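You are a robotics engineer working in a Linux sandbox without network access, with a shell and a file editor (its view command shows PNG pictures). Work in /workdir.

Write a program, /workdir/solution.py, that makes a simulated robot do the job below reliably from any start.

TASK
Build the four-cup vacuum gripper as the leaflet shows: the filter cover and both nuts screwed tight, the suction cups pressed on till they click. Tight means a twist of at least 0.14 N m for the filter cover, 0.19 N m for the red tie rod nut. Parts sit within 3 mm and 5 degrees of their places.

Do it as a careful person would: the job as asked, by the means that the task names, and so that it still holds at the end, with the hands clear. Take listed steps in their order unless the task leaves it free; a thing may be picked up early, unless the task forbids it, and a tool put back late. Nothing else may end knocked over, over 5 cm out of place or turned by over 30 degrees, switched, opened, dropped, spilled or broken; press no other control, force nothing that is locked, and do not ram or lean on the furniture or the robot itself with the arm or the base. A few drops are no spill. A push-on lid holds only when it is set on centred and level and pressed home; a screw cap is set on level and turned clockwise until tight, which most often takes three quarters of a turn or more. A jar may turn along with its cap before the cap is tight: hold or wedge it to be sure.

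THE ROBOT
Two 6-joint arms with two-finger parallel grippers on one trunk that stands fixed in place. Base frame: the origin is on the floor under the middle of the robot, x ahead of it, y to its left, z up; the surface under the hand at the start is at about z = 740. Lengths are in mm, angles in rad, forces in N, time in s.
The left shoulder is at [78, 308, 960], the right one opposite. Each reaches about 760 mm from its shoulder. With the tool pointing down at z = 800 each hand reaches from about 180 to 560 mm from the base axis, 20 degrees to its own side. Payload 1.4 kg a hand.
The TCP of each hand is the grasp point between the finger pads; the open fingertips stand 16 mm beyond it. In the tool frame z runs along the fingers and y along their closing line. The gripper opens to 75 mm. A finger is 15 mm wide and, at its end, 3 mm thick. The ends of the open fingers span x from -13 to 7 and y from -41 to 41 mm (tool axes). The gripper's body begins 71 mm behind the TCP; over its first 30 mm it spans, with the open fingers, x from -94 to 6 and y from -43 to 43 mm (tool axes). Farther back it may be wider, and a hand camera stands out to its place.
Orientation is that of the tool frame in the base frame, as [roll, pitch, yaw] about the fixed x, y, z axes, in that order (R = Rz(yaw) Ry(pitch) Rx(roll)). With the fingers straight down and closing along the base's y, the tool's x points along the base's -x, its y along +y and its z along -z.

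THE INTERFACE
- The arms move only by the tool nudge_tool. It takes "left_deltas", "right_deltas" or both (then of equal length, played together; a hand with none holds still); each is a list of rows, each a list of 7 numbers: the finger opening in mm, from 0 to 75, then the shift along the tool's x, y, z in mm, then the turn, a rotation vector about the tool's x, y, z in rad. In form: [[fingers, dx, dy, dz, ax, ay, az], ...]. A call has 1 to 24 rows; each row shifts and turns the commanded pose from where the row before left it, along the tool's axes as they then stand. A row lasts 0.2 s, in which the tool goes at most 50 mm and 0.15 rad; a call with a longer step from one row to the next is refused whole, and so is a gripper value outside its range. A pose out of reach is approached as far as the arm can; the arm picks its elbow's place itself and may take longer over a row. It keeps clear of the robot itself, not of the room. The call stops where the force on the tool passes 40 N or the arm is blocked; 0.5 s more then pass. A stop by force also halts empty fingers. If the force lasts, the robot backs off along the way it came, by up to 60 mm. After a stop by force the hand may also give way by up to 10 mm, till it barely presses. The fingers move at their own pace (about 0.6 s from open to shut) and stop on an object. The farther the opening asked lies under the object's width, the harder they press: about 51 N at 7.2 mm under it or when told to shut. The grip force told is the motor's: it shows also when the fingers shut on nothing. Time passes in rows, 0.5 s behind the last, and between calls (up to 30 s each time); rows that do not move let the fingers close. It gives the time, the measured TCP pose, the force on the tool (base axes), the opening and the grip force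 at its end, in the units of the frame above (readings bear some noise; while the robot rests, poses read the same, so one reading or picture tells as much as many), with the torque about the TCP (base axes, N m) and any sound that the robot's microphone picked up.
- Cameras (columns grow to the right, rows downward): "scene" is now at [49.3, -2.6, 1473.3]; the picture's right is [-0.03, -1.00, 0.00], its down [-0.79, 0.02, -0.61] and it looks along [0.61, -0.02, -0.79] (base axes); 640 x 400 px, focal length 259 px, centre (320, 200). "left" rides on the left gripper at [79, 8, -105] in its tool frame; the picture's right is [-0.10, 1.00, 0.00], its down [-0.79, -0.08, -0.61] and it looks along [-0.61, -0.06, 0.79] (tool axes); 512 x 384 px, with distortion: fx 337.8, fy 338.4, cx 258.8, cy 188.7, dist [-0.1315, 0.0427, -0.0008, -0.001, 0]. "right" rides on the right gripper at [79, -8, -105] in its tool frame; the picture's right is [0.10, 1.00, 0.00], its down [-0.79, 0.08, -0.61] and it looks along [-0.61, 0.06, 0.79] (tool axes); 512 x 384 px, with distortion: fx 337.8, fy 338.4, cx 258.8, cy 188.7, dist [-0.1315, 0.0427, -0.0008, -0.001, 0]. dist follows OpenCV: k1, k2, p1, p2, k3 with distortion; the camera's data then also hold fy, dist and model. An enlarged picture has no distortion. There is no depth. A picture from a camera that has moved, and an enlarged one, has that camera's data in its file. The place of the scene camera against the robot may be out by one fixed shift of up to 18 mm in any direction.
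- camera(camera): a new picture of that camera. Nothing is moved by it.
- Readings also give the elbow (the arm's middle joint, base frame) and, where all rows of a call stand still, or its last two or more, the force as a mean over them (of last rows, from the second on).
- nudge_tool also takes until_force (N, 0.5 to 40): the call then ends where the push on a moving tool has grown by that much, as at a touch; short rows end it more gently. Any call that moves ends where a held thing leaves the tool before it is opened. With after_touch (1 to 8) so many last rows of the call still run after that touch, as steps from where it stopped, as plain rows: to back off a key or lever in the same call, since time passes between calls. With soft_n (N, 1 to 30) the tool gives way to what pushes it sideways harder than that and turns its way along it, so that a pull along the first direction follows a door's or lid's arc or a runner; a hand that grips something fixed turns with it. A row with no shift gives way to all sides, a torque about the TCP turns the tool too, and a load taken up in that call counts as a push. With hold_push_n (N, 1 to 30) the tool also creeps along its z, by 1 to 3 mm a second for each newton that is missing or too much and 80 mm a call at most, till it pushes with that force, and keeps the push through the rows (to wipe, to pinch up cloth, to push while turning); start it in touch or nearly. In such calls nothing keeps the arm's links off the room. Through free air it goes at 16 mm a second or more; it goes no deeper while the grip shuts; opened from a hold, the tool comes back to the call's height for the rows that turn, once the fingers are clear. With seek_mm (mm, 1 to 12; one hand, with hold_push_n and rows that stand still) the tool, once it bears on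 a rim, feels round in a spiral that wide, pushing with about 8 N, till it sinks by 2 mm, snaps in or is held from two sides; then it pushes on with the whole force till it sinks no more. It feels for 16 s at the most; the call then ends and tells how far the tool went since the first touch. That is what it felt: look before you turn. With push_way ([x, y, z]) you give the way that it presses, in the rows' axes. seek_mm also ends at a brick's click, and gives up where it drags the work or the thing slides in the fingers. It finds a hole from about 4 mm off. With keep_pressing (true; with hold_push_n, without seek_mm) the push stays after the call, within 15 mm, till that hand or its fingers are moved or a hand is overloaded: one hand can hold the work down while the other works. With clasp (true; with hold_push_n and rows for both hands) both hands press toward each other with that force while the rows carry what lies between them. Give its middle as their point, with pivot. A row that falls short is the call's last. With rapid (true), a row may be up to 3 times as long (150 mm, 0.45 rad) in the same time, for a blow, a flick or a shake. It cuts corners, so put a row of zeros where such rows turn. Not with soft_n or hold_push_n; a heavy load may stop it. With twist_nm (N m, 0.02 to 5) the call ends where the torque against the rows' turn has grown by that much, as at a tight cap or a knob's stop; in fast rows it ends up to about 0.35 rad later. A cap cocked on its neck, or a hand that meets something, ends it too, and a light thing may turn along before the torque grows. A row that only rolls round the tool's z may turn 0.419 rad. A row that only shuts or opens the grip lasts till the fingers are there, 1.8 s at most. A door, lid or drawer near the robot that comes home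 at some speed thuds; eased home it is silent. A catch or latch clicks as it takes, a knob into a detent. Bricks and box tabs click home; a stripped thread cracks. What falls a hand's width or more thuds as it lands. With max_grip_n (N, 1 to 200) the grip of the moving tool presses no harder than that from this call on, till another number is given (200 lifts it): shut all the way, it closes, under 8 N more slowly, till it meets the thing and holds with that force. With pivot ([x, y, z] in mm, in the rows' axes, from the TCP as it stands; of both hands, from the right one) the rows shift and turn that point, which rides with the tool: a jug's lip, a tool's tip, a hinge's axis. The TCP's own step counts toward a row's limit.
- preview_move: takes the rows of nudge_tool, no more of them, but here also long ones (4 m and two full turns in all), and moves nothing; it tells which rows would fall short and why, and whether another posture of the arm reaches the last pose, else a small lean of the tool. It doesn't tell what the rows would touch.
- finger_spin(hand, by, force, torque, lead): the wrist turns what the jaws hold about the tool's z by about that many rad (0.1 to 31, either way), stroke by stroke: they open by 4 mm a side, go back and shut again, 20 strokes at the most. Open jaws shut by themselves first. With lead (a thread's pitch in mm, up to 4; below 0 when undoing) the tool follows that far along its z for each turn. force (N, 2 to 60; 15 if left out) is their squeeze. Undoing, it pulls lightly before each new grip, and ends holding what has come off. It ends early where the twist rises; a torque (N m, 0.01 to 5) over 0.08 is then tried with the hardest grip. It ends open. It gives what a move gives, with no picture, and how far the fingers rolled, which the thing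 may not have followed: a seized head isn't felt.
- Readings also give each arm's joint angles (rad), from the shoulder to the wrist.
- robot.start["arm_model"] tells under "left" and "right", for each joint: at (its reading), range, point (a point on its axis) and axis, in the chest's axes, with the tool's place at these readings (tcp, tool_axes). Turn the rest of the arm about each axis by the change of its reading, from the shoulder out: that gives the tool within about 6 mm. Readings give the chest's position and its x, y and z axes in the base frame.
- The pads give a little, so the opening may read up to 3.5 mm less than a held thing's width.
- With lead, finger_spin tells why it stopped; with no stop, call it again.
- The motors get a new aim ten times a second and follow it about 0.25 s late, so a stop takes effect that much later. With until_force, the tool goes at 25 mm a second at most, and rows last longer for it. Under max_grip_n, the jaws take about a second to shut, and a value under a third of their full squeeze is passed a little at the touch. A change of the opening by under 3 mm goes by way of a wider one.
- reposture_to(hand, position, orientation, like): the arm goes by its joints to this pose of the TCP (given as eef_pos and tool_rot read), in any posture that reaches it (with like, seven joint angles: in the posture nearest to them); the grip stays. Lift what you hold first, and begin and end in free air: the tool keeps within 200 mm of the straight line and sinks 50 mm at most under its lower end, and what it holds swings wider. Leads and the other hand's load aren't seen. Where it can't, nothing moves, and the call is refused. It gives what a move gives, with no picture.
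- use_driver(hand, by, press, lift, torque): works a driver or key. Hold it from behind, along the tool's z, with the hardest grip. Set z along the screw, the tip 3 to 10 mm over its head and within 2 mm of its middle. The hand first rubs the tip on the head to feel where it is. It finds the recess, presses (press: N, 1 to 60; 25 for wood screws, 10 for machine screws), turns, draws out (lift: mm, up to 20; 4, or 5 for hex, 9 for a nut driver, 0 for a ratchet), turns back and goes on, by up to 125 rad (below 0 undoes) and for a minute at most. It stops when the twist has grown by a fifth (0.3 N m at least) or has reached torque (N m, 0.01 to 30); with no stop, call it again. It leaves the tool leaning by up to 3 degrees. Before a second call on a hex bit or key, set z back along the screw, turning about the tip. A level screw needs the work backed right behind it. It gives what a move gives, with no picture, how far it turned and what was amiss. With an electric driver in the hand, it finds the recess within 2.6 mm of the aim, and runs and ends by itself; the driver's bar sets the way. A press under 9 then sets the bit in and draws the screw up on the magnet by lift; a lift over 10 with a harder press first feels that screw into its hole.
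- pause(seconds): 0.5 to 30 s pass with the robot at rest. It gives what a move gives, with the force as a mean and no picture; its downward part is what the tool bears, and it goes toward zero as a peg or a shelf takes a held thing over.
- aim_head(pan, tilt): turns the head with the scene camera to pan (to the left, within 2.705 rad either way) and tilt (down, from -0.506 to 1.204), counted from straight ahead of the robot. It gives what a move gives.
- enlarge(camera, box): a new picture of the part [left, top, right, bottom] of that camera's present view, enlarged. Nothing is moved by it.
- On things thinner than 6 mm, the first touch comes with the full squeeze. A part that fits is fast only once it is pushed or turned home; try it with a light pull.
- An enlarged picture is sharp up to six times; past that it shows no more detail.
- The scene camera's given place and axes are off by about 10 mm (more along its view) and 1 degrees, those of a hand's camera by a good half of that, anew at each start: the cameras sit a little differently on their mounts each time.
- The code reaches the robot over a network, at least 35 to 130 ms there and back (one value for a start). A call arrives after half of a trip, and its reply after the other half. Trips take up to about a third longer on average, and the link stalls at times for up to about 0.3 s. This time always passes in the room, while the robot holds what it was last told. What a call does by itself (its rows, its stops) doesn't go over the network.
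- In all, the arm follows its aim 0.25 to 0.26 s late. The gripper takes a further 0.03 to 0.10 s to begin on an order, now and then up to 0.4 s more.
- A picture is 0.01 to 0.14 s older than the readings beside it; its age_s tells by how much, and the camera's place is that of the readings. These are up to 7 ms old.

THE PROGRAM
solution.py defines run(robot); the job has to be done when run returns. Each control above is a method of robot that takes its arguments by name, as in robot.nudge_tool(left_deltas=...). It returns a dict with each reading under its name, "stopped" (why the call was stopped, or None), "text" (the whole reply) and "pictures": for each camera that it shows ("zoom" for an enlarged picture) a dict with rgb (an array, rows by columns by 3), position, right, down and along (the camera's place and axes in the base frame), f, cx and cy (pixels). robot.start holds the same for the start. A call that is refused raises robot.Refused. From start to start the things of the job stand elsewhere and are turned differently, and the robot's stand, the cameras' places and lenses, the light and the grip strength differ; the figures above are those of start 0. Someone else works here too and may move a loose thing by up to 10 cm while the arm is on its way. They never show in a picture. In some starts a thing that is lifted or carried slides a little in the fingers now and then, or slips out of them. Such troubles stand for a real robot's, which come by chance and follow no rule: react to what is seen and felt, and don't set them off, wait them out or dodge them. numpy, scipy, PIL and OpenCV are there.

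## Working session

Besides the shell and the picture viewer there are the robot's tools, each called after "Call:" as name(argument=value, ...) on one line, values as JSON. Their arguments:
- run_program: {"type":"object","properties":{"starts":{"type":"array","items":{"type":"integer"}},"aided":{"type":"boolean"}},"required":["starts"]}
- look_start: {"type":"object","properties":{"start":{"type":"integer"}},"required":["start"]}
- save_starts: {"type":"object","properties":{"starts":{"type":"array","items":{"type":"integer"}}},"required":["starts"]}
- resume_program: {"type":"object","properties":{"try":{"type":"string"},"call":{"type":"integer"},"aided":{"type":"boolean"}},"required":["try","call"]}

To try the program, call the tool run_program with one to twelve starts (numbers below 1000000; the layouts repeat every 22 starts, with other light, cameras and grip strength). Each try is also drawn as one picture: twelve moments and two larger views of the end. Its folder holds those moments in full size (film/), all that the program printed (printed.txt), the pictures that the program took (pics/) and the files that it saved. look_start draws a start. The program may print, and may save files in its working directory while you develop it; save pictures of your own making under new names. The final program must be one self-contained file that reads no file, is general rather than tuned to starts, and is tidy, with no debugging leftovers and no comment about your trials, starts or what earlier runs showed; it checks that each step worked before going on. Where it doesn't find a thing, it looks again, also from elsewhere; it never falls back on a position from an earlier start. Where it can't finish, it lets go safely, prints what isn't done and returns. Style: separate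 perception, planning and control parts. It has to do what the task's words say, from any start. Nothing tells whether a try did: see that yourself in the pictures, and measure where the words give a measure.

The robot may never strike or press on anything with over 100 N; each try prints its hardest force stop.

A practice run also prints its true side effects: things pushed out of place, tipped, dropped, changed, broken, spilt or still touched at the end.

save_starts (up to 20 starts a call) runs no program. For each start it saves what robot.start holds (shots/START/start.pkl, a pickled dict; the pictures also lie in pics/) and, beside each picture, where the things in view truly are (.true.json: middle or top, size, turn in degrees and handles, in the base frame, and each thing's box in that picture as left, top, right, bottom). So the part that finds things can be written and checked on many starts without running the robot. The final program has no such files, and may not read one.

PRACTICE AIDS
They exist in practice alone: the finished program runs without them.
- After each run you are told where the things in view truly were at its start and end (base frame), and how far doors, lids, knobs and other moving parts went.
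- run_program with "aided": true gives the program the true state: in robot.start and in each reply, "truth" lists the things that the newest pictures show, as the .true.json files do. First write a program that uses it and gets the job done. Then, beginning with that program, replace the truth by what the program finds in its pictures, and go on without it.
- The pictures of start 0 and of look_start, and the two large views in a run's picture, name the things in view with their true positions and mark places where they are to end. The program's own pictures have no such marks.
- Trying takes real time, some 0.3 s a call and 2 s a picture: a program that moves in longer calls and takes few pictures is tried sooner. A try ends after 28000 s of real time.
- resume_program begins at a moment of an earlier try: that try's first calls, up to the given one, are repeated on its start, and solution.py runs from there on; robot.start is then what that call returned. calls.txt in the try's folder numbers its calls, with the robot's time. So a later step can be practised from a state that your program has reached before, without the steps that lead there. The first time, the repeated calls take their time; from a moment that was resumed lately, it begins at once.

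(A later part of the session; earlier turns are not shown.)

```bash
cd /workdir; cat src/k_build.py exp/hooks.py
```

```text
# ======================================================================================
# Control: the steps of the leaflet
# ======================================================================================

ATTEMPTS = 5
OFFSETS = [(0, 0), (0, 0), (2, 0), (-2, 0), (0, 2), (0, -2)]
MOST_STROKES = 40


class Builder(Handler):
    """Puts the parts in their places one after the other."""

    def __init__(self, robot):
        super().__init__(robot)
        self.to_do = list(SLOTS)

    def build(self):
        self.persist(self.get_ready)
        checkpoint(self, 'ready')  #dev
        self.persist(self.set_up_flange)
        self.fill_slots()

    def fill_slots(self):
        while self.to_do:
            slot = self.to_do[0]
            checkpoint(self, f'before {slot.kind.name} {slot.at[0]}')  #dev
            arm = self.persist(self.place, slot)
            if slot.kind.torque:
                checkpoint(self, f'screw {slot.kind.name} {arm.hand}')  #dev
                try:  #dev
                    self.persist(self.screw, arm, slot)  #dev
                except Impasse:  #dev
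                    say('SCREW GIVEN UP'); self.world.fill(slot)  #dev
                if 0:  #dev
                  self.persist(self.screw, arm, slot)
            self.to_do.remove(slot)
        checkpoint(self, 'end')  #dev

    def persist(self, step, *arguments):
        """Does a step; after a setback it frees the hands, looks at the table and does it again."""
        for attempt in range(ATTEMPTS):
            try:
                if attempt:
                    self.free_hands()
                    self.survey()
                return step(*arguments)
            except Setback as setback:
                say('SETBACK', setback)  #dev
                print(f'Setback: {setback}.')
        raise Impasse

    def set_up_flange(self):
        """Stands the flange where the hands can screw on it, after clearing that place."""
        world, world.site = self.world, None
        _, site, in_the_way = min(building_sites(world, self.models), key=lambda site: site[0], default=(None,) * 3)
        if site is None:
            raise Setback('there is no room to build in')
        say('SITE', site.pose.p, round(site.pose.yaw / RAD), [part.kind.name for part in in_the_way])  #dev
        world.site = site.pose
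        for part in in_the_way:
            if part in world.loose:
                self.set_aside(part)
        flange = self.put_down(*self.fetch([world.assembly], lambda planner: planner.seating_goals(site)))
        if norm(flange.pose.p - site.pose.p) > 12:
            raise Setback('the flange does not stand where it should')

    def find_assembly(self, arm, view=None):
        """Brings the pose of the assembly up to date with what a hand's camera sees."""
        assembly, view = self.world.assembly, view or arm.look()
        others = self.world.bodies(assembly) + ([arm.held.body] if arm.load else [])
        fit = sight_assembly(view, assembly, others)
        shot(self, arm, view, [(assembly.shape, fit.motion * assembly.pose)], others, 'assembly')  #dev
        say('assembly', round(fit.support, 2), fit.count, tw(assembly.pose, fit.motion * assembly.pose), versus(assembly.at(fit.motion * assembly.pose)))  #dev
        if fit.support < 0.42:
            raise Setback('the flange is not where it was')
        self.world.replace(assembly, assembly.at(fit.motion * assembly.pose))
        return fit.motion * assembly.pose

    def height_over_seat(self, arm, slot):
        """How far over its seat a part that has been let go is seen, or None if it is not there."""
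        world, view = self.world, arm.look()
        frame = self.find_assembly(arm, view)
        seated, others = Thing(slot.kind, frame * Pose(None, slot.at)), [(world.assembly_without(slot).shape, frame)]
        height, support = sight_height(view, seated, others, min(slot.depth, 20) + 3)
        shot(self, arm, view, [(seated.shape, seated.pose.shifted(height * UP))], others, 'verify')  #dev
        say('VERIFY', slot.kind.name, round(height, 1), round(support, 2), versus(seated))  #dev
        if slot.kind.torque and support > 0.5:
            world.fill(slot, max(height, 0.0))
        return height if support > 0.0 else None

    def place(self, slot):
        """Fetches a part and slides it into its place, starts it on its thread or presses it on; gives the arm."""
        world, kind = self.world, slot.kind
        if not world.parts(kind):
            self.search(kind)
        arm, grip = self.fetch(world.parts(kind), lambda planner: planner.seating_goals(world.seat(slot), slot.depth))
        join = self.start_thread if kind.torque else self.press_on if kind is CUP else self.slide_in
        self.hover(arm, slot, grip)
        for x, y in OFFSETS:
            seated = self.line_up(arm, slot, grip)
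            along = unit(seated.R[:, 0] * (1, 1, 0))
            seated = seated.shifted(x * along + y * np.cross(UP, along))
            arm.descend(seated.shifted(slot.depth * UP), (9, 5.5, 2.5))
            say('before', x, y, tw(seated.shifted(slot.depth * UP), arm.pose))  #dev
            if join(arm, slot, grip, seated):
                break
            self.check_hold(arm)
            arm.relax()
            arm.move(arm.pose.shifted((seated.p[2] + slot.depth + 14 - arm.pose.p[2]) * UP), 5, -kind.weight)
            if not kind.round:
                self.hover(arm, slot, grip)
        else:
            raise Setback(f'the {kind.name} does not go into its place')
        self.check_hold(arm)
        arm.relax()
        world.fill(slot, max(0.0, arm.pose.p[2] - seated.p[2]) if kind.torque else 0.0)
        self.let_go(arm, grip.opening, max(HOVER, slot.depth - 20))
        self.height_over_seat(arm, slot)
        return arm

    def hover(self, arm, slot, grip):
        """Brings the load over its place; a bar stays aside, where it does not hide the assembly."""
        mouth = grip.pose.shifted(slot.depth * UP)
        if slot.kind.round:
            self.go(arm, arm.joints(mouth.shifted(30 * UP)))
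            arm.move(seating_pose(arm.load, slot, self.find_assembly(arm), grip.pose).shifted((slot.depth + 14) * UP))
        else:
            asides = [mouth.shifted(mouth.R @ (50, side, 0) * (1, 1, 0) + 45 * UP) for side in (-55, 55)]
            self.go(arm, max((arm.model.joints(pose) for pose in asides), key=joint_slack))

    def line_up(self, arm, slot, grip):
        """Looks at the assembly and the load, and gives the tool pose that seats it."""
        frame = self.find_assembly(arm)
        self.inspect(arm)
        seated = seating_pose(arm.load, slot, frame, grip.pose)
        if not slot.kind.round:
            arm.move(seated.shifted((slot.depth + 25) * UP), 10)
        return seated

    def slide_in(self, arm, slot, grip, seated):
        """Taps the load into the mouth of its place, or feels for that, and slides it down."""
        def left_to_go():
            return arm.pose.p[2] - seated.p[2]

        arm.move(seated.shifted((slot.depth - 6) * UP), 2)
        say('  tap', tw(seated, arm.pose), arm.read('wrist_force'))  #dev
        if left_to_go() > slot.depth - 4:
            arm.seek(3.0)
            say('  seek', tw(seated, arm.pose), arm.read('wrist_force'), first_line(self))  #dev
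            if left_to_go() > slot.depth - 4:
                return False
        rise = self.planner().rise(arm.hand, seated, grip.opening)
        rise = min(rise, slot.kind.free_fall) if rise > 2 else 0.0
        arm.move(Pose(seated.R, (*arm.pose.p[:2], seated.p[2] + rise)), 6, 0.0 if rise else 1.5)
        if left_to_go() > rise + 2.5:
            arm.press(7.0)
        say('  SHORT', slot.kind.name, round(rise, 1), tw(seated, arm.pose), arm.read('wrist_force'))  #dev
        return left_to_go() < rise + 3.5

    def turning_grips(self, arm, slot):
        world = self.world
        planner = Planner(world, self.models, world.things(world.assembly) + [world.assembly_without(slot)])
        return planner.turning_range(world.seat(slot), arm.hand)

    def start_thread(self, arm, slot, grip, seated):
        """Sets the load on its thread, gives it a first turn and tries with a light pull whether it has taken."""
        arm.move(seated.shifted((slot.depth - 8) * UP), 2)
        say('  tap', tw(seated, arm.pose), arm.read('wrist_force'))  #dev
        if arm.pose.p[2] - seated.p[2] > slot.depth - 0.7:
            arm.seek(2.5)
            say('  seek', tw(seated, arm.pose), arm.read('wrist_force'), first_line(self))  #dev
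        arm.move(Pose(seated.R, arm.pose.p), push=0.0)
        span = max(3, len(self.turning_grips(arm, slot)) - 1) * DIRECTIONS[1]
        arm.roll(arm.pose.turned_about(rot_z(-span), arm.held.pose.p), 0.08, 4.0)
        say('  turned', round(span / RAD), tw(seated, arm.pose), arm.read('wrist_force'), arm.twist, first_line(self))  #dev
        arm.relax()
        low = arm.pose
        arm.move(low.shifted(7 * UP))
        lifted = arm.pose.p[2] - low.p[2]
        say('  pull', tw(low, arm.pose), arm.read('wrist_force'))  #dev
        arm.move(low, onward=True)
        return lifted < 2.5

    def press_on(self, arm, slot, grip, seated):
        """Sets a cup on its stud and presses harder and harder till it clicks."""
        clicks = self.rig.clicks
        arm.move(seated.shifted((slot.depth - 8) * UP), 2)
        say('  tap', tw(seated, arm.pose), arm.read('wrist_force'), first_line(self))  #dev
        arm.seek(2.5)
        say('  seek', tw(seated, arm.pose), arm.read('wrist_force'), first_line(self))  #dev
        arm.move(Pose(seated.R, arm.pose.p), push=0.0)
        arm.grip(0.0, max_grip_n=60.0)
        for push in range(6, 31, 4):
            if self.rig.clicks > clicks:
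                break
            arm.press(push)
            say('  press', push, tw(seated, arm.pose), arm.read('wrist_force'), arm.width, first_line(self))  #dev
        return self.rig.clicks > clicks or True

    def regrip(self, arm, slot, squeeze):
        """Grips a part on its thread at the start of a stroke; gives its axis point and the angle of the stroke."""
        for _ in range(2):
            run = self.turning_grips(arm, slot)
            if len(run) < 3:
                raise Setback(f'the hand has no room to turn the {slot.kind.name}')
            if norm(arm.pose.twist_to(run[0].pose)[:3]) > 25:
                self.go(arm, arm.joints(run[0].pose.shifted(HOVER * UP)))
                self.find_assembly(arm)
        arm.roll(run[0].pose, 0.13, 0.0)
        seat = self.world.seat(slot).pose.p
        self.height_over_seat(arm, slot)
        shift = (self.world.seat(slot).pose.p - seat) * (1, 1, 0)
        if norm(arm.pose.p - run[0].pose.p - shift) > 1.5:
            arm.move(run[0].pose.shifted(shift))
        arm.grip(0.0, max_grip_n=squeeze)
        if abs(arm.width - slot.kind.grip[1]) > 4:
            self.let_go(arm, slot.kind.grip[1] + 11)
            raise Setback(f'the fingers missed the {slot.kind.name}')
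        return arm.pose(PAD), (len(run) - 1) * DIRECTIONS[1]

    def screw(self, arm, slot):
        """Turns a part down its thread, stroke by stroke, and tightens it once it resists."""
        resists, push, arm.opening = False, 9.0, slot.kind.grip[1] + 11
        for _ in range(MOST_STROKES):
            axis, span = self.regrip(arm, slot, 45.0 if resists else 15.0)
            start, tight = arm.pose, False
            if resists:
                twist = self.tighten(arm, slot, [start.turned_about(rot_z(-angle), axis) for angle in np.arange(0.07, span, 0.07)], push)
                resists, tight = twist > 0.12, twist > 1.35 * slot.kind.torque
                push = min(push + 4 * resists, 21.0)
            else:
                resists = arm.roll(start.turned_about(rot_z(-span), axis), 0.1, 2.5, twist_nm=0.1) or arm.twist > 0.12
                say('stroke', round(span / RAD), tw(start, arm.pose), arm.twist, first_line(self))  #dev
            arm.relax()
            arm.grip(slot.kind.grip[1] + 11)
            if tight:
                self.let_go(arm, arm.opening)
                self.height_over_seat(arm, slot)
                self.world.fill(slot)
                return
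        self.let_go(arm, arm.opening)
        raise Setback(f'the {slot.kind.name} does not get tight')

    def tighten(self, arm, slot, poses, push):
        """Turns in small steps, pressing down so that the flange stays put; gives the twist that was reached."""
        arm.press(push)
        twists = []
        for pose in poses:
            arm.play([arm.joints(pose)] * 2, onward=True)
            twists.append(arm.twist)
            if np.mean(twists[-3:]) > slot.kind.torque + 0.11 or np.sum(np.greater(twists, 0.16)) > 5:
                break
        say('TIGHTEN', push, np.array(twists), tw(poses[len(twists) - 1], arm.pose), first_line(self))  #dev
        return np.mean(twists[-3:])

    def finish(self):
        """Leaves both hands empty and clear, and tells what is not done."""
        try:
            self.free_hands()
            for arm in self.arms.values():
                self.park(arm)
        except Setback as setback:
            print(f'The hands could not be parked: {setback}.')
        left = [slot.kind.name for slot in self.to_do]
        print('Not done: ' + ', '.join(left) + '.' if left else 'The vacuum gripper is built.')


def seating_pose(load, slot, frame, near):
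    """The tool pose, turned no more than need be from a given one, that has a load in its place."""
    held = near * load.pose
    if slot.kind.round:
        R = turn_onto(held.axis, frame.axis) @ held.R
    else:
        R = max((frame.R, frame.R @ rot_z(math.pi)), key=lambda R: R[:, 0] @ held.R[:, 0])
    return Pose(R, frame(slot.at)) * load.pose.inv()


def run(robot):
    builder = Builder(robot)
    try:
        builder.build()
    except Impasse:
        print('This step has failed too often.')
    builder.finish()


# ---------------- development hooks ----------------
import pickle, time, base64, zlib
np.set_printoptions(precision=2, suppress=True, linewidth=200)
_LOG = open('log.txt', 'a')
CALLS = [0]
NOW = [0.0]
TRUTH = []
def say(*a):
    print(f'[{CALLS[0]} {NOW[0]:.0f}s]', *a, file=_LOG, flush=True)
_call = Rig.call
LIMIT = [2500]
def _logged(self, name, **k):
    if NOW[0] > LIMIT[0]:
        LIMIT[0] += 150; say('TIME LIMIT'); raise Impasse
    try:
        r = _call(self, name, **k)
    except Setback as e:
        CALLS[0] += 1; say('REFUSED', name, e); raise
    CALLS[0] += 1; NOW[0] = r.get('time_s', NOW[0])
    for t in r.get('truth', []) if name in ('enlarge', 'camera') else []: TRUTH.append((CALLS[0], t))
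    if name not in ('enlarge', 'camera'):
        opts = {a: b for a, b in k.items() if 'deltas' not in a}
        h = 'left' if 'left_deltas' in k or k.get('hand') == 'left' else 'right'
        lines = [l for l in r['text'].split('\n') if l and 'joints allow' not in l and not l.startswith(('left_', 'right_', 'time_s', 'chest', 'head pan'))]
        if h + '_eef_pos' in r:
            print(f'[{CALLS[0]} {NOW[0]:.1f}]', name[:5], h[0], len(k.get(h + '_deltas', [])), opts or '', 'p', r[h + '_eef_pos'], 'F', r.get(h + '_mean force', r[h + '_wrist_force']), 'T', r[h + '_ft_torque'],
                  'w', r[h + '_grip_width'], r[h + '_finger_force'], lines or '', file=open('moves.txt', 'a'))
    return r
Rig.call = _logged
KINDS = {k.name: k for k in BOARDS + [LEAFLET, FLANGE, CARRIER, KEEPER] + list(ROUND_KINDS)}
def _p(p): return (p.R, p.p)
def _t(t): return t and (t.kind.name, _p(t.pose))
def _T(t): return t and Thing(KINDS[t[0]], Pose(*t[1]))
def state_of(job):
    w = job.world
    return dict(calls=CALLS[0], site=w.site and _p(w.site), close=[t in w.seen_close for t in w.loose], table=(_p(w.table.frame), w.table.half), scene=_p(w.scene_pose), things=[_t(t) for t in w.boards + [w.leaflet, w.assembly] + w.loose], filled=[SLOTS.index(s) for s in w.filled], over=list(w.filled.values()),
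                arms={h: dict(values=a.model.values, sightings=[(q, _p(s), W) for q, s, W in a.model.sightings], seat=(_p(a.model.seat_seen), a.model.seat_weight),
                              push=a.push, hold=a.hold and (_t(a.hold.thing), a.hold.hand, (a.hold.channel[1], 0, 0, 0.0, a.hold.place), _p(a.hold.pose), a.hold.opening, a.hold.cost), balance=a.balance, opening=a.opening, load=_t(a.load), lens={k: v for k, v in a.lens.items() if k != 'rgb'}) for h, a in job.arms.items()})
def restore_world(w, d):
    w.table = Table.__new__(Table); w.table.frame, w.table.half = Pose(*d['table'][0]), d['table'][1]; w.scene_pose = Pose(*d['scene'])
    T = [_T(t) for t in d['things']]; w.boards, w.leaflet, w.assembly, w.loose = T[:2], T[2], T[3], T[4:]
    w.site = d.get('site') and Pose(*d['site']); w.seen_close = [t for t, c in zip(w.loose, d.get('close', [])) if c]
    for k, h in zip(d['filled'], d.get('over', [0.0] * 20)): w.fill(SLOTS[k], h)
    return w
def restore_model(m, a):
    m.adopt(a['values']); m.sightings = [(q, Pose(*s), W) for q, s, W in a['sightings']]; m.seat_seen, m.seat_weight = Pose(*a['seat'][0]), a['seat'][1]
    return m
def resumed(cls, robot, blob):
    d = pickle.loads(zlib.decompress(base64.b64decode(blob)))
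    if 'left_eef_pos' not in robot.start:
        robot.start = robot.pause(seconds=0.5); d['calls'] += 1
    robot.start = dict(robot.start, pictures={h: d['arms'][h]['lens'] for h in SIDE})
    job = cls(robot); restore_world(job.world, d); CALLS[0] = d['calls']; job.to_do = SLOTS[len(job.world.filled):]
    for h, a in d['arms'].items():
        arm = job.arms[h]; restore_model(arm.model, a); arm.balance, arm.opening, arm.load = a['balance'], a['opening'], _T(a['load']); arm.push = a.get('push', 0.0); h = a.get('hold'); arm.hold = h and Grip(_T(h[0]), h[1], Hold(*h[2]), Pose(*h[3]), h[4], h[5])
    return job
def checkpoint(job, label):
    pickle.dump(state_of(job), open(f'state_{CALLS[0]:04d}.pkl', 'wb')); say('CHECKPOINT', label)
def shot(job, arm, view, bodies, others, label):
    im = (255 * np.clip(view.rgb / np.percentile(view.rgb, 99.5), 0, 1) ** .8).astype(np.uint8); im = cv2.resize(im, None, fx=2, fy=2, interpolation=cv2.INTER_CUBIC)
    if bodies:
        for p in (Outline(view, bodies, others, 3).pixels + .5) * 2 - .5: im[int(round(p[1])), int(round(p[0]))] = (255, 0, 255)
    cv2.imwrite(f'v{CALLS[0]:04d}_{label}.jpg', im[..., ::-1], [1, 88])
    pickle.dump(dict(state=state_of(job), hand=arm.hand, q=arm.q, width=arm.width, picture=view.picture, pose=_p(view.pose)), open(f'v{CALLS[0]:04d}_{label}.pkl', 'wb'))
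def tw(a, b):
    t = a.twist_to(b); return f'{t[:3].round(2)} {(t[3:] / RAD).round(1)}'
def truth(*names):
    return [(t['name'][-7:], t['centre'], t['yaw'], t['tilt'], t['foot_top_z']) for c, t in TRUTH if c == CALLS[0] and any(n in t['name'] for n in names)]
def desc(g): return f"{g.hand[0]}{g.channel[1] or ''} dir{round(azimuth(-g.pose.R[:,0])/RAD)} lean{round(slant_of(g.pose.R.T@UP)/RAD)} sl{round(g.slant/RAD)} op{g.opening:.0f}"
def first_line(job): return job.rig.reading['text'].split('time_s')[0].strip().replace('\n', ' | ')[:230]
def versus(thing):
    key = {'carrier bar': 'carrier', 'keeper bar': 'keeper', 'filter element': 'element'}.get(thing.kind.name, thing.kind.name.split()[-1])
    m = thing.pose(thing.kind.shape.middle)
    c = [t for k, t in TRUTH if k == CALLS[0] and key in t['name'] and (key != 'cup' or 'suction' in t['name'])]
    if not c: return ''
    t = min(c, key=lambda t: norm(vec(*t['centre']) - m))
    return f"TRUE{(vec(*t['centre']) - m).round(1)} tilt{t['tilt']} yaw{t['yaw']}"
def overview(job, view):
    im = (255 * np.clip(view.rgb / np.percentile(view.rgb, 99.5), 0, 1) ** .8).astype(np.uint8)
    for p in Outline(view, job.world.bodies(), (), 3).pixels: im[int(round(p[1])), int(round(p[0]))] = (255, 0, 255)
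    cv2.imwrite(f'v{CALLS[0]:04d}_scan.jpg', im[..., ::-1], [1, 88])
    pic = dict(view.picture, rgb=view.picture['rgb'].astype(np.float16))
    pickle.dump(dict(state=state_of(job), picture=pic), open(f'v{CALLS[0]:04d}_scan.pkl', 'wb'))
    w = job.world; say('SURVEY missing', [(k.name, w.missing(k)) for k in ROUND_KINDS + (CARRIER, KEEPER) if w.missing(k)], versus(w.assembly))
```

```bash
cd /workdir; cat src/h_plan.py
```

```text
# ======================================================================================
# Planning: room for the hand, grips, transfers and routes
# ======================================================================================

MARGINS = (2, 4, 7, 11, 16)
TIP, SHANK, BODY = range(3)
PLAIN, OFF_MIDDLE, ASKEW = range(3)
HEADROOM = vec(1.5, 3, 4)
SPARE_OPENING, ROOM_COST = (7, 11, 17), (0.6, 0.2, 0.0)
LEANS, FINE_LEANS = np.arange(-42, 73, 6) * RAD, np.arange(-42, 73, 3) * RAD
SKEWS = np.arange(-45, 46, 15) * RAD
DIRECTIONS = np.arange(24) * 15 * RAD
SLANT_STEP, LONGEST_RUN = 3 * RAD, 10
SITE_AREA = np.array([(x * sx, y * sy, 0.6) for x, y in ((165, 50), (50, 80)) for sx in (1, -1) for sy in (1, -1)])
TRAVEL_FLOOR, NO_LOAD = TABLE_Z + 68, np.zeros((0, 3))
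HAND_BOXES = [((-96, -46, -101), (8, 46, -54)), ((-74, -30, -235), (-14, 30, -101)),
              ((-14, -12, -124), (80, 12, -112)), ((73, -22, -132), (92, 22, -103)), ((92, -22, -132), (102, 22, -122))]


@functools.lru_cache(maxsize=64)
def hand_cloud(opening):
    """Points on the hand in the tool frame, and for each whether it belongs to a TIP, a SHANK or the BODY."""
    fingers = []
    for side in (-1, 1):
        sections = np.array(finger_sections(opening, side)[:3])
        for a, b, count, across in ((*sections[:2], 7, 4), (*sections[1:], 5, 7)):
            for near_inner, near_outer, far_outer, far_inner in np.linspace(a, b, count):
                fingers += [np.linspace(near_inner, far_inner, across), np.linspace(near_outer, far_outer, across)]
    fingers = np.concatenate(fingers)
    body = np.concatenate([box_surface(low, high, 14) for low, high in HAND_BOXES])
    return np.r_[fingers, body], np.r_[np.where(fingers[:, 2] > -1, TIP, SHANK), np.full(len(body), BODY)]


def motor_cloud(hand, R, p, q):
    """For a stack of tool poses, points on the underside of the motor that stands out from the wrist."""
    swing, pitch = -SIDE[hand] * q[:, 0], q[:, 1:4].sum(1) - math.pi
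    along = np.c_[np.cos(swing) * np.cos(pitch), np.sin(swing) * np.cos(pitch), -np.sin(pitch)]
    middles = (R @ (-TOOL_OFFSET, 0, -TOOL_LENGTH) + p)[:, None] + vec(40, 75)[:, None] * along[:, None]
    shell = np.array([(0, 0, -34)] + [27 * heading(a) - 22 * UP for a in DIRECTIONS[::4]])
    return (middles[:, :, None] + shell).reshape(len(q), -1, 3)


class Relief:
    """The height of all that stands around, as seen from above, widened by each of the margins."""

    LOW, CELLS = vec(100, -800), (800, 1700)

    def __init__(self, things, pieces=()):
        pieces = list(pieces) + [thing.pose(piece) for thing in things for piece in thing.shape.pieces]
        self.layers = np.zeros((len(MARGINS), *self.CELLS), np.int16)
        for piece in sorted(pieces, key=lambda corners: corners[:, 2].max()):
            hull = cv2.convexHull(np.round(16 * (piece[:, :2] - self.LOW)[:, ::-1]).astype(np.int32))
            height = round(10 * (piece[:, 2].max() - TABLE_Z))
            for layer, margin in zip(self.layers, MARGINS):
                cv2.fillConvexPoly(layer, hull, height, shift=4)
                cv2.polylines(layer, [hull], True, height, 2 * margin - 1, shift=4)

    def above(self, points, layer):
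        """How high points are over what stands under them."""
        cells = np.clip(points[..., :2] - self.LOW + 0.5, 0, np.subtract(self.CELLS, 1)).astype(int)
        return points[..., 2] - TABLE_Z - self.layers[layer, cells[..., 0], cells[..., 1]] / 10

    def clearance(self, hand, R, p, q, opening, room):
        """For a stack of tool poses, by how much the hand could sink with margins to spare; room is 0, 1 or 2."""
        points, level = hand_cloud(round(opening))
        hand_gap = self.above(points @ R.transpose(0, 2, 1) + p[:, None], level + room) - HEADROOM[level]
        return np.minimum(hand_gap.min(1), self.above(motor_cloud(hand, R, p, q), -1).min(1) - HEADROOM[BODY])


@functools.lru_cache(maxsize=None)
def own_relief(kind):
    thing = Thing(kind, Pose(None, (500, 0, TABLE_Z)))
    return thing.pose, Relief([thing])


def clears_itself(thing, R, p):
    """For a stack of tool poses, whether the body of the hand stays off the long thing that it holds."""
    pose, relief = own_relief(thing.kind)
    points, level = hand_cloud(0)
    return relief.above((pose * thing.pose.inv())(points[level == BODY] @ R.transpose(0, 2, 1) + p[:, None]), 1).min(1) > 1


class Grip:
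    """A tool pose at which a hand can take or leave a resting thing. Grips of the same channel whose slants
    are equal hold the thing in the same way; the slant is the angle between the fingers and its axis."""

    def __init__(self, thing, hand, hold, pose, opening, cost):
        self.thing, self.hand, self.channel, self.pose, self.opening, self.cost = thing, hand, (hand, hold.channel), pose, opening, cost
        self.slant = slant_of(pose.R.T @ thing.pose.axis)
        self.place = hold.place or thing.kind.grip_place(self.slant)


def slant_of(axis_in_tool):
    return math.atan2(-axis_in_tool[0], -axis_in_tool[2])


class Hold:
    """A way to hold a resting thing with the tool upright: the x of the fingers on the thing, their direction,
    the skew by which they turn the thing as they close, and the place that they grip if it is a shallow one."""

    def __init__(self, channel, x, direction, skew=0.0, place=None):
        self.channel, self.x, self.direction, self.skew, self.place = channel, x, direction + skew, skew, place

    def cost(self, lean):
        shallow = 0.3 + 8 * lean ** 2 if self.place else 0.0
        return min((self.x / 30) ** 2, abs(self.x) / 40) + 2 * abs(self.skew) + 0.5 * lean ** 2 + shallow


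def holds_of(thing, daring):
    """The ways to hold a resting thing: PLAIN ones, those OFF_MIDDLE too, or even ASKEW."""
    def across(offsets, skews):
        return [Hold(offset, sense * offset, thing.pose.yaw + (1 - sense) * math.pi / 2, skew)
                for offset in offsets for sense in (1, -1) for skew in skews]

    skews = SKEWS if daring == ASKEW else [0.0]
    if thing.kind is FLANGE:
        return across(range(-20, 21, 10), [0.0]) + [Hold(f'neck {k % 12}', 0, thing.pose.yaw + turn, place=FLANGE_NECK)
                                                    for k, turn in enumerate(DIRECTIONS) if abs(math.sin(turn)) > 0.4]
    if not thing.kind.round:
        return across(range(-100, 101, 20) if daring else (-20, 0, 20), skews)
    if thing.lying:
        return [Hold(0, 0, azimuth(thing.pose.axis) + turn, skew) for turn in (0, math.pi) for skew in skews]
    return [Hold(0, 0, direction) for direction in np.arange(0, 360, 5 if daring == ASKEW else 15) * RAD]


def other_way_round(thing):
    return thing.at(thing.pose * Pose(rot_y(math.pi), thing.kind.height * UP))


class Planner:
    """Answers questions of reach and room for the table as it stands."""

    def __init__(self, world, models, things):
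        wall = world.table.frame(list(itertools.product((-400, 900), (-world.table.half - 5, -2000), (1000,))))
        trunk = np.array(list(itertools.product((0, 150), (-420, 420), (905,))))
        kept_free = [] if world.site is None else [world.site(SITE_AREA)]
        self.world, self.models, self.relief = world, models, Relief(things, [wall, trunk] + kept_free)

    def grips(self, thing, most_rise, lift=60.0, leans=LEANS, daring=PLAIN):
        """All grips on a resting thing from which the hand can rise by `lift`. It may have to stay higher
        than it should, by `most_rise` at the most."""
        tilt = np.eye(3) if thing.kind.round else turn_onto(UP, thing.pose.axis)
        holds = [hold for hold in holds_of(thing, daring) if self.can_swing(thing, hold)]
        leaning = np.array([tool_axes(0, lean) for lean in leans])
        R = np.concatenate([tilt @ rot_z(hold.direction) @ leaning for hold in holds])
        holds, awkward = zip(*[(hold, hold.cost(lean)) for hold in holds for lean in leans])
        x, skews, heights, widths = np.transpose([(hold.x, abs(hold.skew), *(hold.place or thing.kind.grip_place(slant_of(axis))))
                                                  for hold, axis in zip(holds, thing.pose.axis @ R)])
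        widths = np.round(widths / np.cos(skews) + 20 * np.tan(skews), 1)
        p = thing.pose(np.c_[x, 0 * x, heights]) - R @ PAD
        found = []
        for hand, model in self.models.items():
            q = model.rough_joints(R, p)
            slack = np.minimum(joint_slack(q), joint_slack(model.rough_joints(R, p + lift * UP)))
            for width in set(widths):
                near = np.flatnonzero((slack > (0.02 if daring == ASKEW else 0.07)) & (widths == width))
                if not thing.kind.round:
                    near = near[clears_itself(thing, R[near], p[near])]
                if not len(near):
                    continue
                openings = np.minimum(width + np.array(SPARE_OPENING), 75)
                rises = np.array([np.maximum(0, -self.relief.clearance(hand, R[near], p[near], q[near], opening, room))
                                  for room, opening in enumerate(openings)])
                costs = np.where(rises <= most_rise, np.array(ROOM_COST)[:, None] + 0.3 * rises / most_rise, np.inf)
                for k, room, cost, rise in zip(near, costs.argmin(0), costs.min(0), rises.T):
                    if np.isfinite(cost):
                        found.append(Grip(thing, hand, holds[k], Pose(R[k], p[k] + rise[room] * UP), openings[room],
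                                          cost + awkward[k] + 0.5 * ramp(slack[k], 0.4, 0.05)))
        return found

    def can_swing(self, thing, hold):
        """Whether a bar has room to turn as the fingers close on it askew."""
        if thing.kind.round or not hold.skew:
            return True
        spine, pivot = np.c_[np.arange(-135, 136, 5), np.zeros((55, 2))], thing.pose((hold.x, 0, 0))
        points = np.concatenate([thing.pose.turned_about(rot_z(share * hold.skew), pivot)(spine) for share in np.linspace(0, 1, 12)])
        return self.world.table.holds(points).all() and self.relief.above(points, 0).min() > -2

    def rise(self, hand, pose, opening):
        """How much higher than at this pose the hand has to stay."""
        q = self.models[hand].joints(pose)
        if joint_slack(q) < -0.05:
            return math.inf
        return max(0.0, -self.relief.clearance(hand, pose.R[None], pose.p[None], q[None], opening, 0)[0])

    def turning_range(self, thing, hand):
        """An unbroken run of upright grips on a seated screw part, in clockwise order."""
        grips = {round(azimuth(-grip.pose.R[:, 0]) / DIRECTIONS[1]) % len(DIRECTIONS): grip
                 for grip in self.grips(thing, 2.0, 40.0, [0.0]) if grip.hand == hand}
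        runs = [list(itertools.takewhile(bool, (grips.get((first - k) % len(DIRECTIONS)) for k in range(len(DIRECTIONS)))))
                for first in grips]
        run = max(runs, key=len, default=[])
        return run[max(0, len(run) - LONGEST_RUN) // 2:][:LONGEST_RUN]

    def seating_goals(self, seated, depth=0.0):
        """The grips with which a part can be put in its place, each with its cost and its tolerated tilt."""
        if seated.kind.torque:
            runs = [self.turning_range(seated, hand) for hand in self.models]
            return [(run[0], 4 / (len(run) - 1), SLANT_STEP) for run in runs if len(run) >= 4]
        return [(grip, grip.cost + (grip.slant / (30 * RAD)) ** 2 * (seated.kind is not FLANGE), SLANT_STEP)
                for grip in self.grips(seated, seated.kind.free_fall, depth + 45)]

    def resting_goals(self, kind):
        """As seating_goals, for putting a part down anywhere out of the way."""
        return [(grip, grip.cost + stopover_cost(stop), tolerated_tilt(stop))
                for stop in self.stopovers(kind) for grip in self.grips(stop, kind.grip_play, daring=OFF_MIDDLE)]

    def free_spots(self, radius):
        """Spots on the bare table, well apart and within easy reach, that have the most room around them."""
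        x, y = np.mgrid[0:Relief.CELLS[0]:5, 0:Relief.CELLS[1]:5]
        ground = np.dstack([x + Relief.LOW[0], y + Relief.LOW[1], np.full(x.shape, TABLE_Z)])
        room = 5 * cv2.distanceTransform((self.relief.layers[0, ::5, ::5] == 0).astype(np.uint8), cv2.DIST_L2, 5)
        worth = np.where(self.world.table.holds(ground, radius + 25) & (room > radius + 8), np.minimum(room, 110), -np.inf)
        reach = {hand: np.linalg.norm((ground - shoulder(hand))[..., :2], axis=-1) for hand in SIDE}
        spots = []
        for hands in [list(SIDE)] * 3 + [[hand] for hand in SIDE] * 2:
            score = worth - sum(np.maximum(0, np.abs(reach[hand] - 350) - 80) for hand in hands)
            if np.isfinite(score.max()):
                spots.append(ground[np.unravel_index(score.argmax(), score.shape)])
                worth[np.linalg.norm(ground - spots[-1], axis=-1) < 70] = -np.inf
        return spots

    def stopovers(self, kind):
        """The places and poses in which a part might be set down for a new grip."""
        if kind.round:
            return [Thing(kind, pose) for spot in self.free_spots(kind.height / 2 + 10)
                    for pose in [kind.upright(spot)] + [kind.lying(spot, yaw) for yaw in DIRECTIONS[::2]]]
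        things = [Thing(kind, kind.upright(spot, yaw)) for spot in self.free_spots(25) for yaw in DIRECTIONS[:12]]
        return [thing for thing in things if self.has_room(thing)]

    def has_room(self, thing):
        """Whether a long thing would rest on the bare table with some room around it."""
        points = thing.pose(footprint(thing.kind))
        return self.world.table.holds(points, 8).all() and self.relief.above(points, 3).min() > -0.5

    def taking_grips(self, thing, daring=PLAIN):
        ways = [thing, other_way_round(thing)] if thing.lying and thing.kind.reversible else [thing]
        play, leans = (thing.kind.grip_play + 1.5, FINE_LEANS) if daring else (thing.kind.grip_play, LEANS)
        return [grip for way in ways for grip in self.grips(way, play, 60.0, leans, daring)]

    def grip_like(self, grip, thing):
        """The grip on a thing that has been seen anew that comes closest to an earlier one, or None."""
        for daring in (PLAIN, ASKEW):
            alike = [(norm(other.pose.twist_to(grip.pose)[3:]) + 0.1 * other.cost, other) for other in self.taking_grips(thing, daring)
                     if other.channel == grip.channel and abs(wrap(other.slant - grip.slant)) < 4 * RAD
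                     and norm(other.pose.twist_to(grip.pose)[3:]) < 0.3]
            if alike:
                return min(alike, key=lambda pair: pair[0])[1]
        return None

    def leaving_pose(self, load, grip):
        """The tool pose that sets a load down like the thing of a grip, and how much higher the hand has to stay."""
        righting = rotvec(turn_onto((grip.pose * load.pose).axis, grip.thing.pose.axis))
        ground = grip.thing.pose(load.shape.extremes)[:, 2].min()
        for share in (1.0, 0.6, 0.3, 0.0):
            pose = Pose(rot(share * righting) @ grip.pose.R, grip.pose.p)
            rest = load.at(pose * load.pose)
            pose = pose.shifted((grip.thing.middle - rest.middle) * (1, 1, 0) + (ground - rest.pose(load.shape.extremes)[:, 2].min()) * UP)
            rise = self.rise(grip.hand, pose, grip.opening)
            if rise < 2.0:
                break
        return (pose, rise) if rise < 15 else (grip.pose, 3.0)

    def hindrance(self, things):
        """A part that can be set aside and stands close to one of the things; best one whose removal frees it."""
        world, pairs = self.world, []
        for thing, other in itertools.product(things, world.loose):
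            gap = cdist(outline_of(thing)[:, :2], outline_of(other)[:, :2]).min()
            if other is not thing and gap < 170:
                frees = thing is not world.assembly and Planner(world, self.models, world.things(thing, other)).taking_grips(thing, ASKEW)
                pairs.append((gap - 200 * bool(frees), other))
        for cost, other in sorted(pairs, key=lambda pair: pair[0]):
            planner = Planner(world, self.models, world.things(*[other] * (not other.kind.round)))
            if cost < 80 and planner.transfer([other], planner.resting_goals(other.kind)):
                return other
        return None

    def transfer(self, things, goals):
        """The first leg of the cheapest way to bring one of the things to one of the goals, by way of
        stopovers if need be: its cost, the thing, the grip that takes it and the grip that leaves it; or None."""
        def takes(daring):
            return [(thing, grip) for thing in things for grip in self.taking_grips(thing, daring)]

        plain = takes(PLAIN)
        best = cheapest_leg(plain, goals)
        if not goals or best and best[0] < 1.3 + min(goal[1] for goal in goals):
            return best
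        rests, leaves = self.resting_goals(things[0].kind), goals
        for _ in range(3):
            onward, remaining = onward_costs(leaves), collections.defaultdict(lambda: math.inf)
            for grip, _, _ in rests:
                remaining[grip.thing] = min(remaining[grip.thing], grip.cost + onward(grip)[0])
            leaves = goals + [(grip, cost + remaining[grip.thing], tilt) for grip, cost, tilt in rests]
        return cheapest_leg(plain, leaves) or cheapest_leg(takes(ASKEW), leaves)

    def ladder(self, hand, q):
        """Readings that lift the tool step by step, drawing it in where the arm would be too short."""
        model, rungs = self.models[hand], [q]
        pose = model.tool(q)
        inward = unit((shoulder(hand) - pose.p) * (1, 1, 0))
        for lift in range(30, 271, 30):
            tries = [model.joints(pose.shifted(lift * UP + back * inward)) for back in range(0, max(1, lift - 50), 15)]
            rungs += [q for q in tries if joint_slack(q) > 0][:1]
        return rungs

    def is_clear(self, hand, start, end, opening, load, gap=12):
        """Whether the hand and the points of its load stay well clear on a straight line of the joints."""
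        q = np.linspace(start, end, 2 + int(np.abs(end - start).max() / 0.04))
        poses = [self.models[hand].tool(each) for each in q]
        R, p = np.array([pose.R for pose in poses]), np.array([pose.p for pose in poses])
        points = np.r_[hand_cloud(round(opening))[0], load] @ R.transpose(0, 2, 1) + p[:, None]
        points = np.concatenate([points, motor_cloud(hand, R, p, q)], axis=1)
        return points[..., 2].min() > TRAVEL_FLOOR and self.relief.above(points, -1).min() > gap

    def route(self, hand, start, end, opening, load, detour=True):
        """Corners, as joint readings, of a way up from one place, across and down to another; or None."""
        def is_clear(a, b):
            return self.is_clear(hand, a, b, opening, load)

        up, down = self.ladder(hand, start), self.ladder(hand, end)
        clear_up, clear_down = ([k for k, q in enumerate(rungs) if is_clear(q, q)] for rungs in (up, down))
        for i, j in sorted(itertools.product(clear_up, clear_down), key=sum):
            if is_clear(up[i], down[j]):
                return [up[1:i + 1], [down[j]], down[:j][::-1]]
        for reach, height in ((290, 100), (330, 20), (250, 190)) * detour:
            swing = -SIDE[hand] * (start[0] + end[0]) / 2
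            via = self.models[hand].joints(Pose(tool_axes(swing, 0.3), shoulder(hand) + reach * heading(swing) + height * UP))
            legs = [self.route(hand, a, b, opening, load, False) for a, b in ((start, via), (via, end))]
            if None not in legs:
                return legs[0] + legs[1]
        return None


def outline_of(thing):
    """Points that cover a thing as seen from above."""
    return thing.pose(np.concatenate(thing.shape.pieces) if thing.kind.round else footprint(thing.kind))


def stopover_cost(thing):
    return 1.0 + (0.5 if thing.lying else thing.kind.topple_cost)


def tolerated_tilt(thing):
    """How far from its resting pose a part may be tilted as it is let go."""
    return 27 * RAD if thing.lying else thing.kind.steadiness


def onward_costs(leaves):
    """From (grip, cost, tolerated tilt) of the ways to leave a part, a function that gives the cost of the
    best of them, and its grip, for a part that has been taken with some grip."""
    table, turn = {}, round(2 * math.pi / SLANT_STEP)
    for grip, cost, tolerance in leaves:
        most = round(tolerance / SLANT_STEP)
        for off in range(-most, most + 1):
            key = grip.channel, (round(grip.slant / SLANT_STEP) + off) % turn
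            total = cost + 0.6 * (off / max(most, 1)) ** 2
            if total < table.get(key, (math.inf,))[0]:
                table[key] = total, grip
    return lambda grip: table.get((grip.channel, round(grip.slant / SLANT_STEP) % turn), (math.inf, None))


def cheapest_leg(takes, leaves):
    onward = onward_costs(leaves)
    legs = [(grip.cost + onward(grip)[0], thing, grip, onward(grip)[1]) for thing, grip in takes if onward(grip)[1]]
    return min(legs, key=lambda leg: leg[0], default=None)


def building_sites(world, models):
    """Poses of the flange at which the arms can screw on it, best first, with the loose parts in the way of each."""
    fixed = Planner(world, models, world.boards + [world.leaflet])
    outlines = [outline_of(part) for part in world.loose]
    sites = []
    for x, y, yaw in itertools.product(range(300, 441, 10), range(-140, 141, 10), range(60, 121, 10)):
        flange = Thing(FLANGE, Pose(rot_z(yaw * RAD), (x, y, TABLE_Z)))
        reaches = [sorted(norm((flange.pose((along, 0, 0)) - shoulder(hand))[:2]) for hand in SIDE) for along in (-ROD_X, 0, ROD_X)]
        if max(reach[0] for reach in reaches) > 445 or not fixed.has_room(flange):
            continue
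        gaps = []
        for outline in outlines:
            local = np.abs(flange.pose.inv()(outline)[:, :2])
            gaps.append(min(np.linalg.norm(np.maximum(local - (135, 24), 0), axis=1).min(), np.hypot(*local.T).min() - 45))
        cost = sum((1.5 + part.kind.topple_cost + 3 * (not part.kind.round)) if gap < 28 else 0.8 * ramp(gap, 80, 28)
                   for part, gap in zip(world.loose, gaps))
        cost += sum(ramp(near, 400, 445) + ramp(far, 440, 600) for near, far in reaches) + abs(yaw - 90) / 60
        sites.append((cost, flange, [part for part, gap in zip(world.loose, gaps) if gap < 28]))
    return sorted(sites, key=lambda site: site[0])


def viewpoints(planner, hand, landmarks, count):
    """Joint readings, as unlike each other as can be, at which the hand's camera looks at one of the landmarks."""
    model, gaze, found = planner.models[hand], unit((-0.45, 0, 0.9)), []
    for landmark, direction, lean, distance in itertools.product(landmarks, DIRECTIONS, (-0.4, -0.1, 0.2, 0.5), (280, 340)):
        R = tool_axes(direction, lean)
        pose = Pose(R, landmark - R @ (distance * gaze + model.mount.p))
        q = model.joints(pose)
        if joint_slack(q) > 0.15 and pose.p[2] > TABLE_Z + 130 and planner.is_clear(hand, q, q, 75, NO_LOAD, 40):
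            found.append(q)
    found = np.array(found).reshape(-1, 6)
    weighted, chosen = found * (2, 1, 1, 1, 1.5, 0.6), []
    apart = -np.linalg.norm(weighted - weighted.mean(0), axis=1)
    for k in range(min(count, len(found))):
        chosen.append(apart.argmax())
        apart = np.linalg.norm(weighted[:, None] - weighted[chosen], axis=2).min(1)
    return found[chosen]
```

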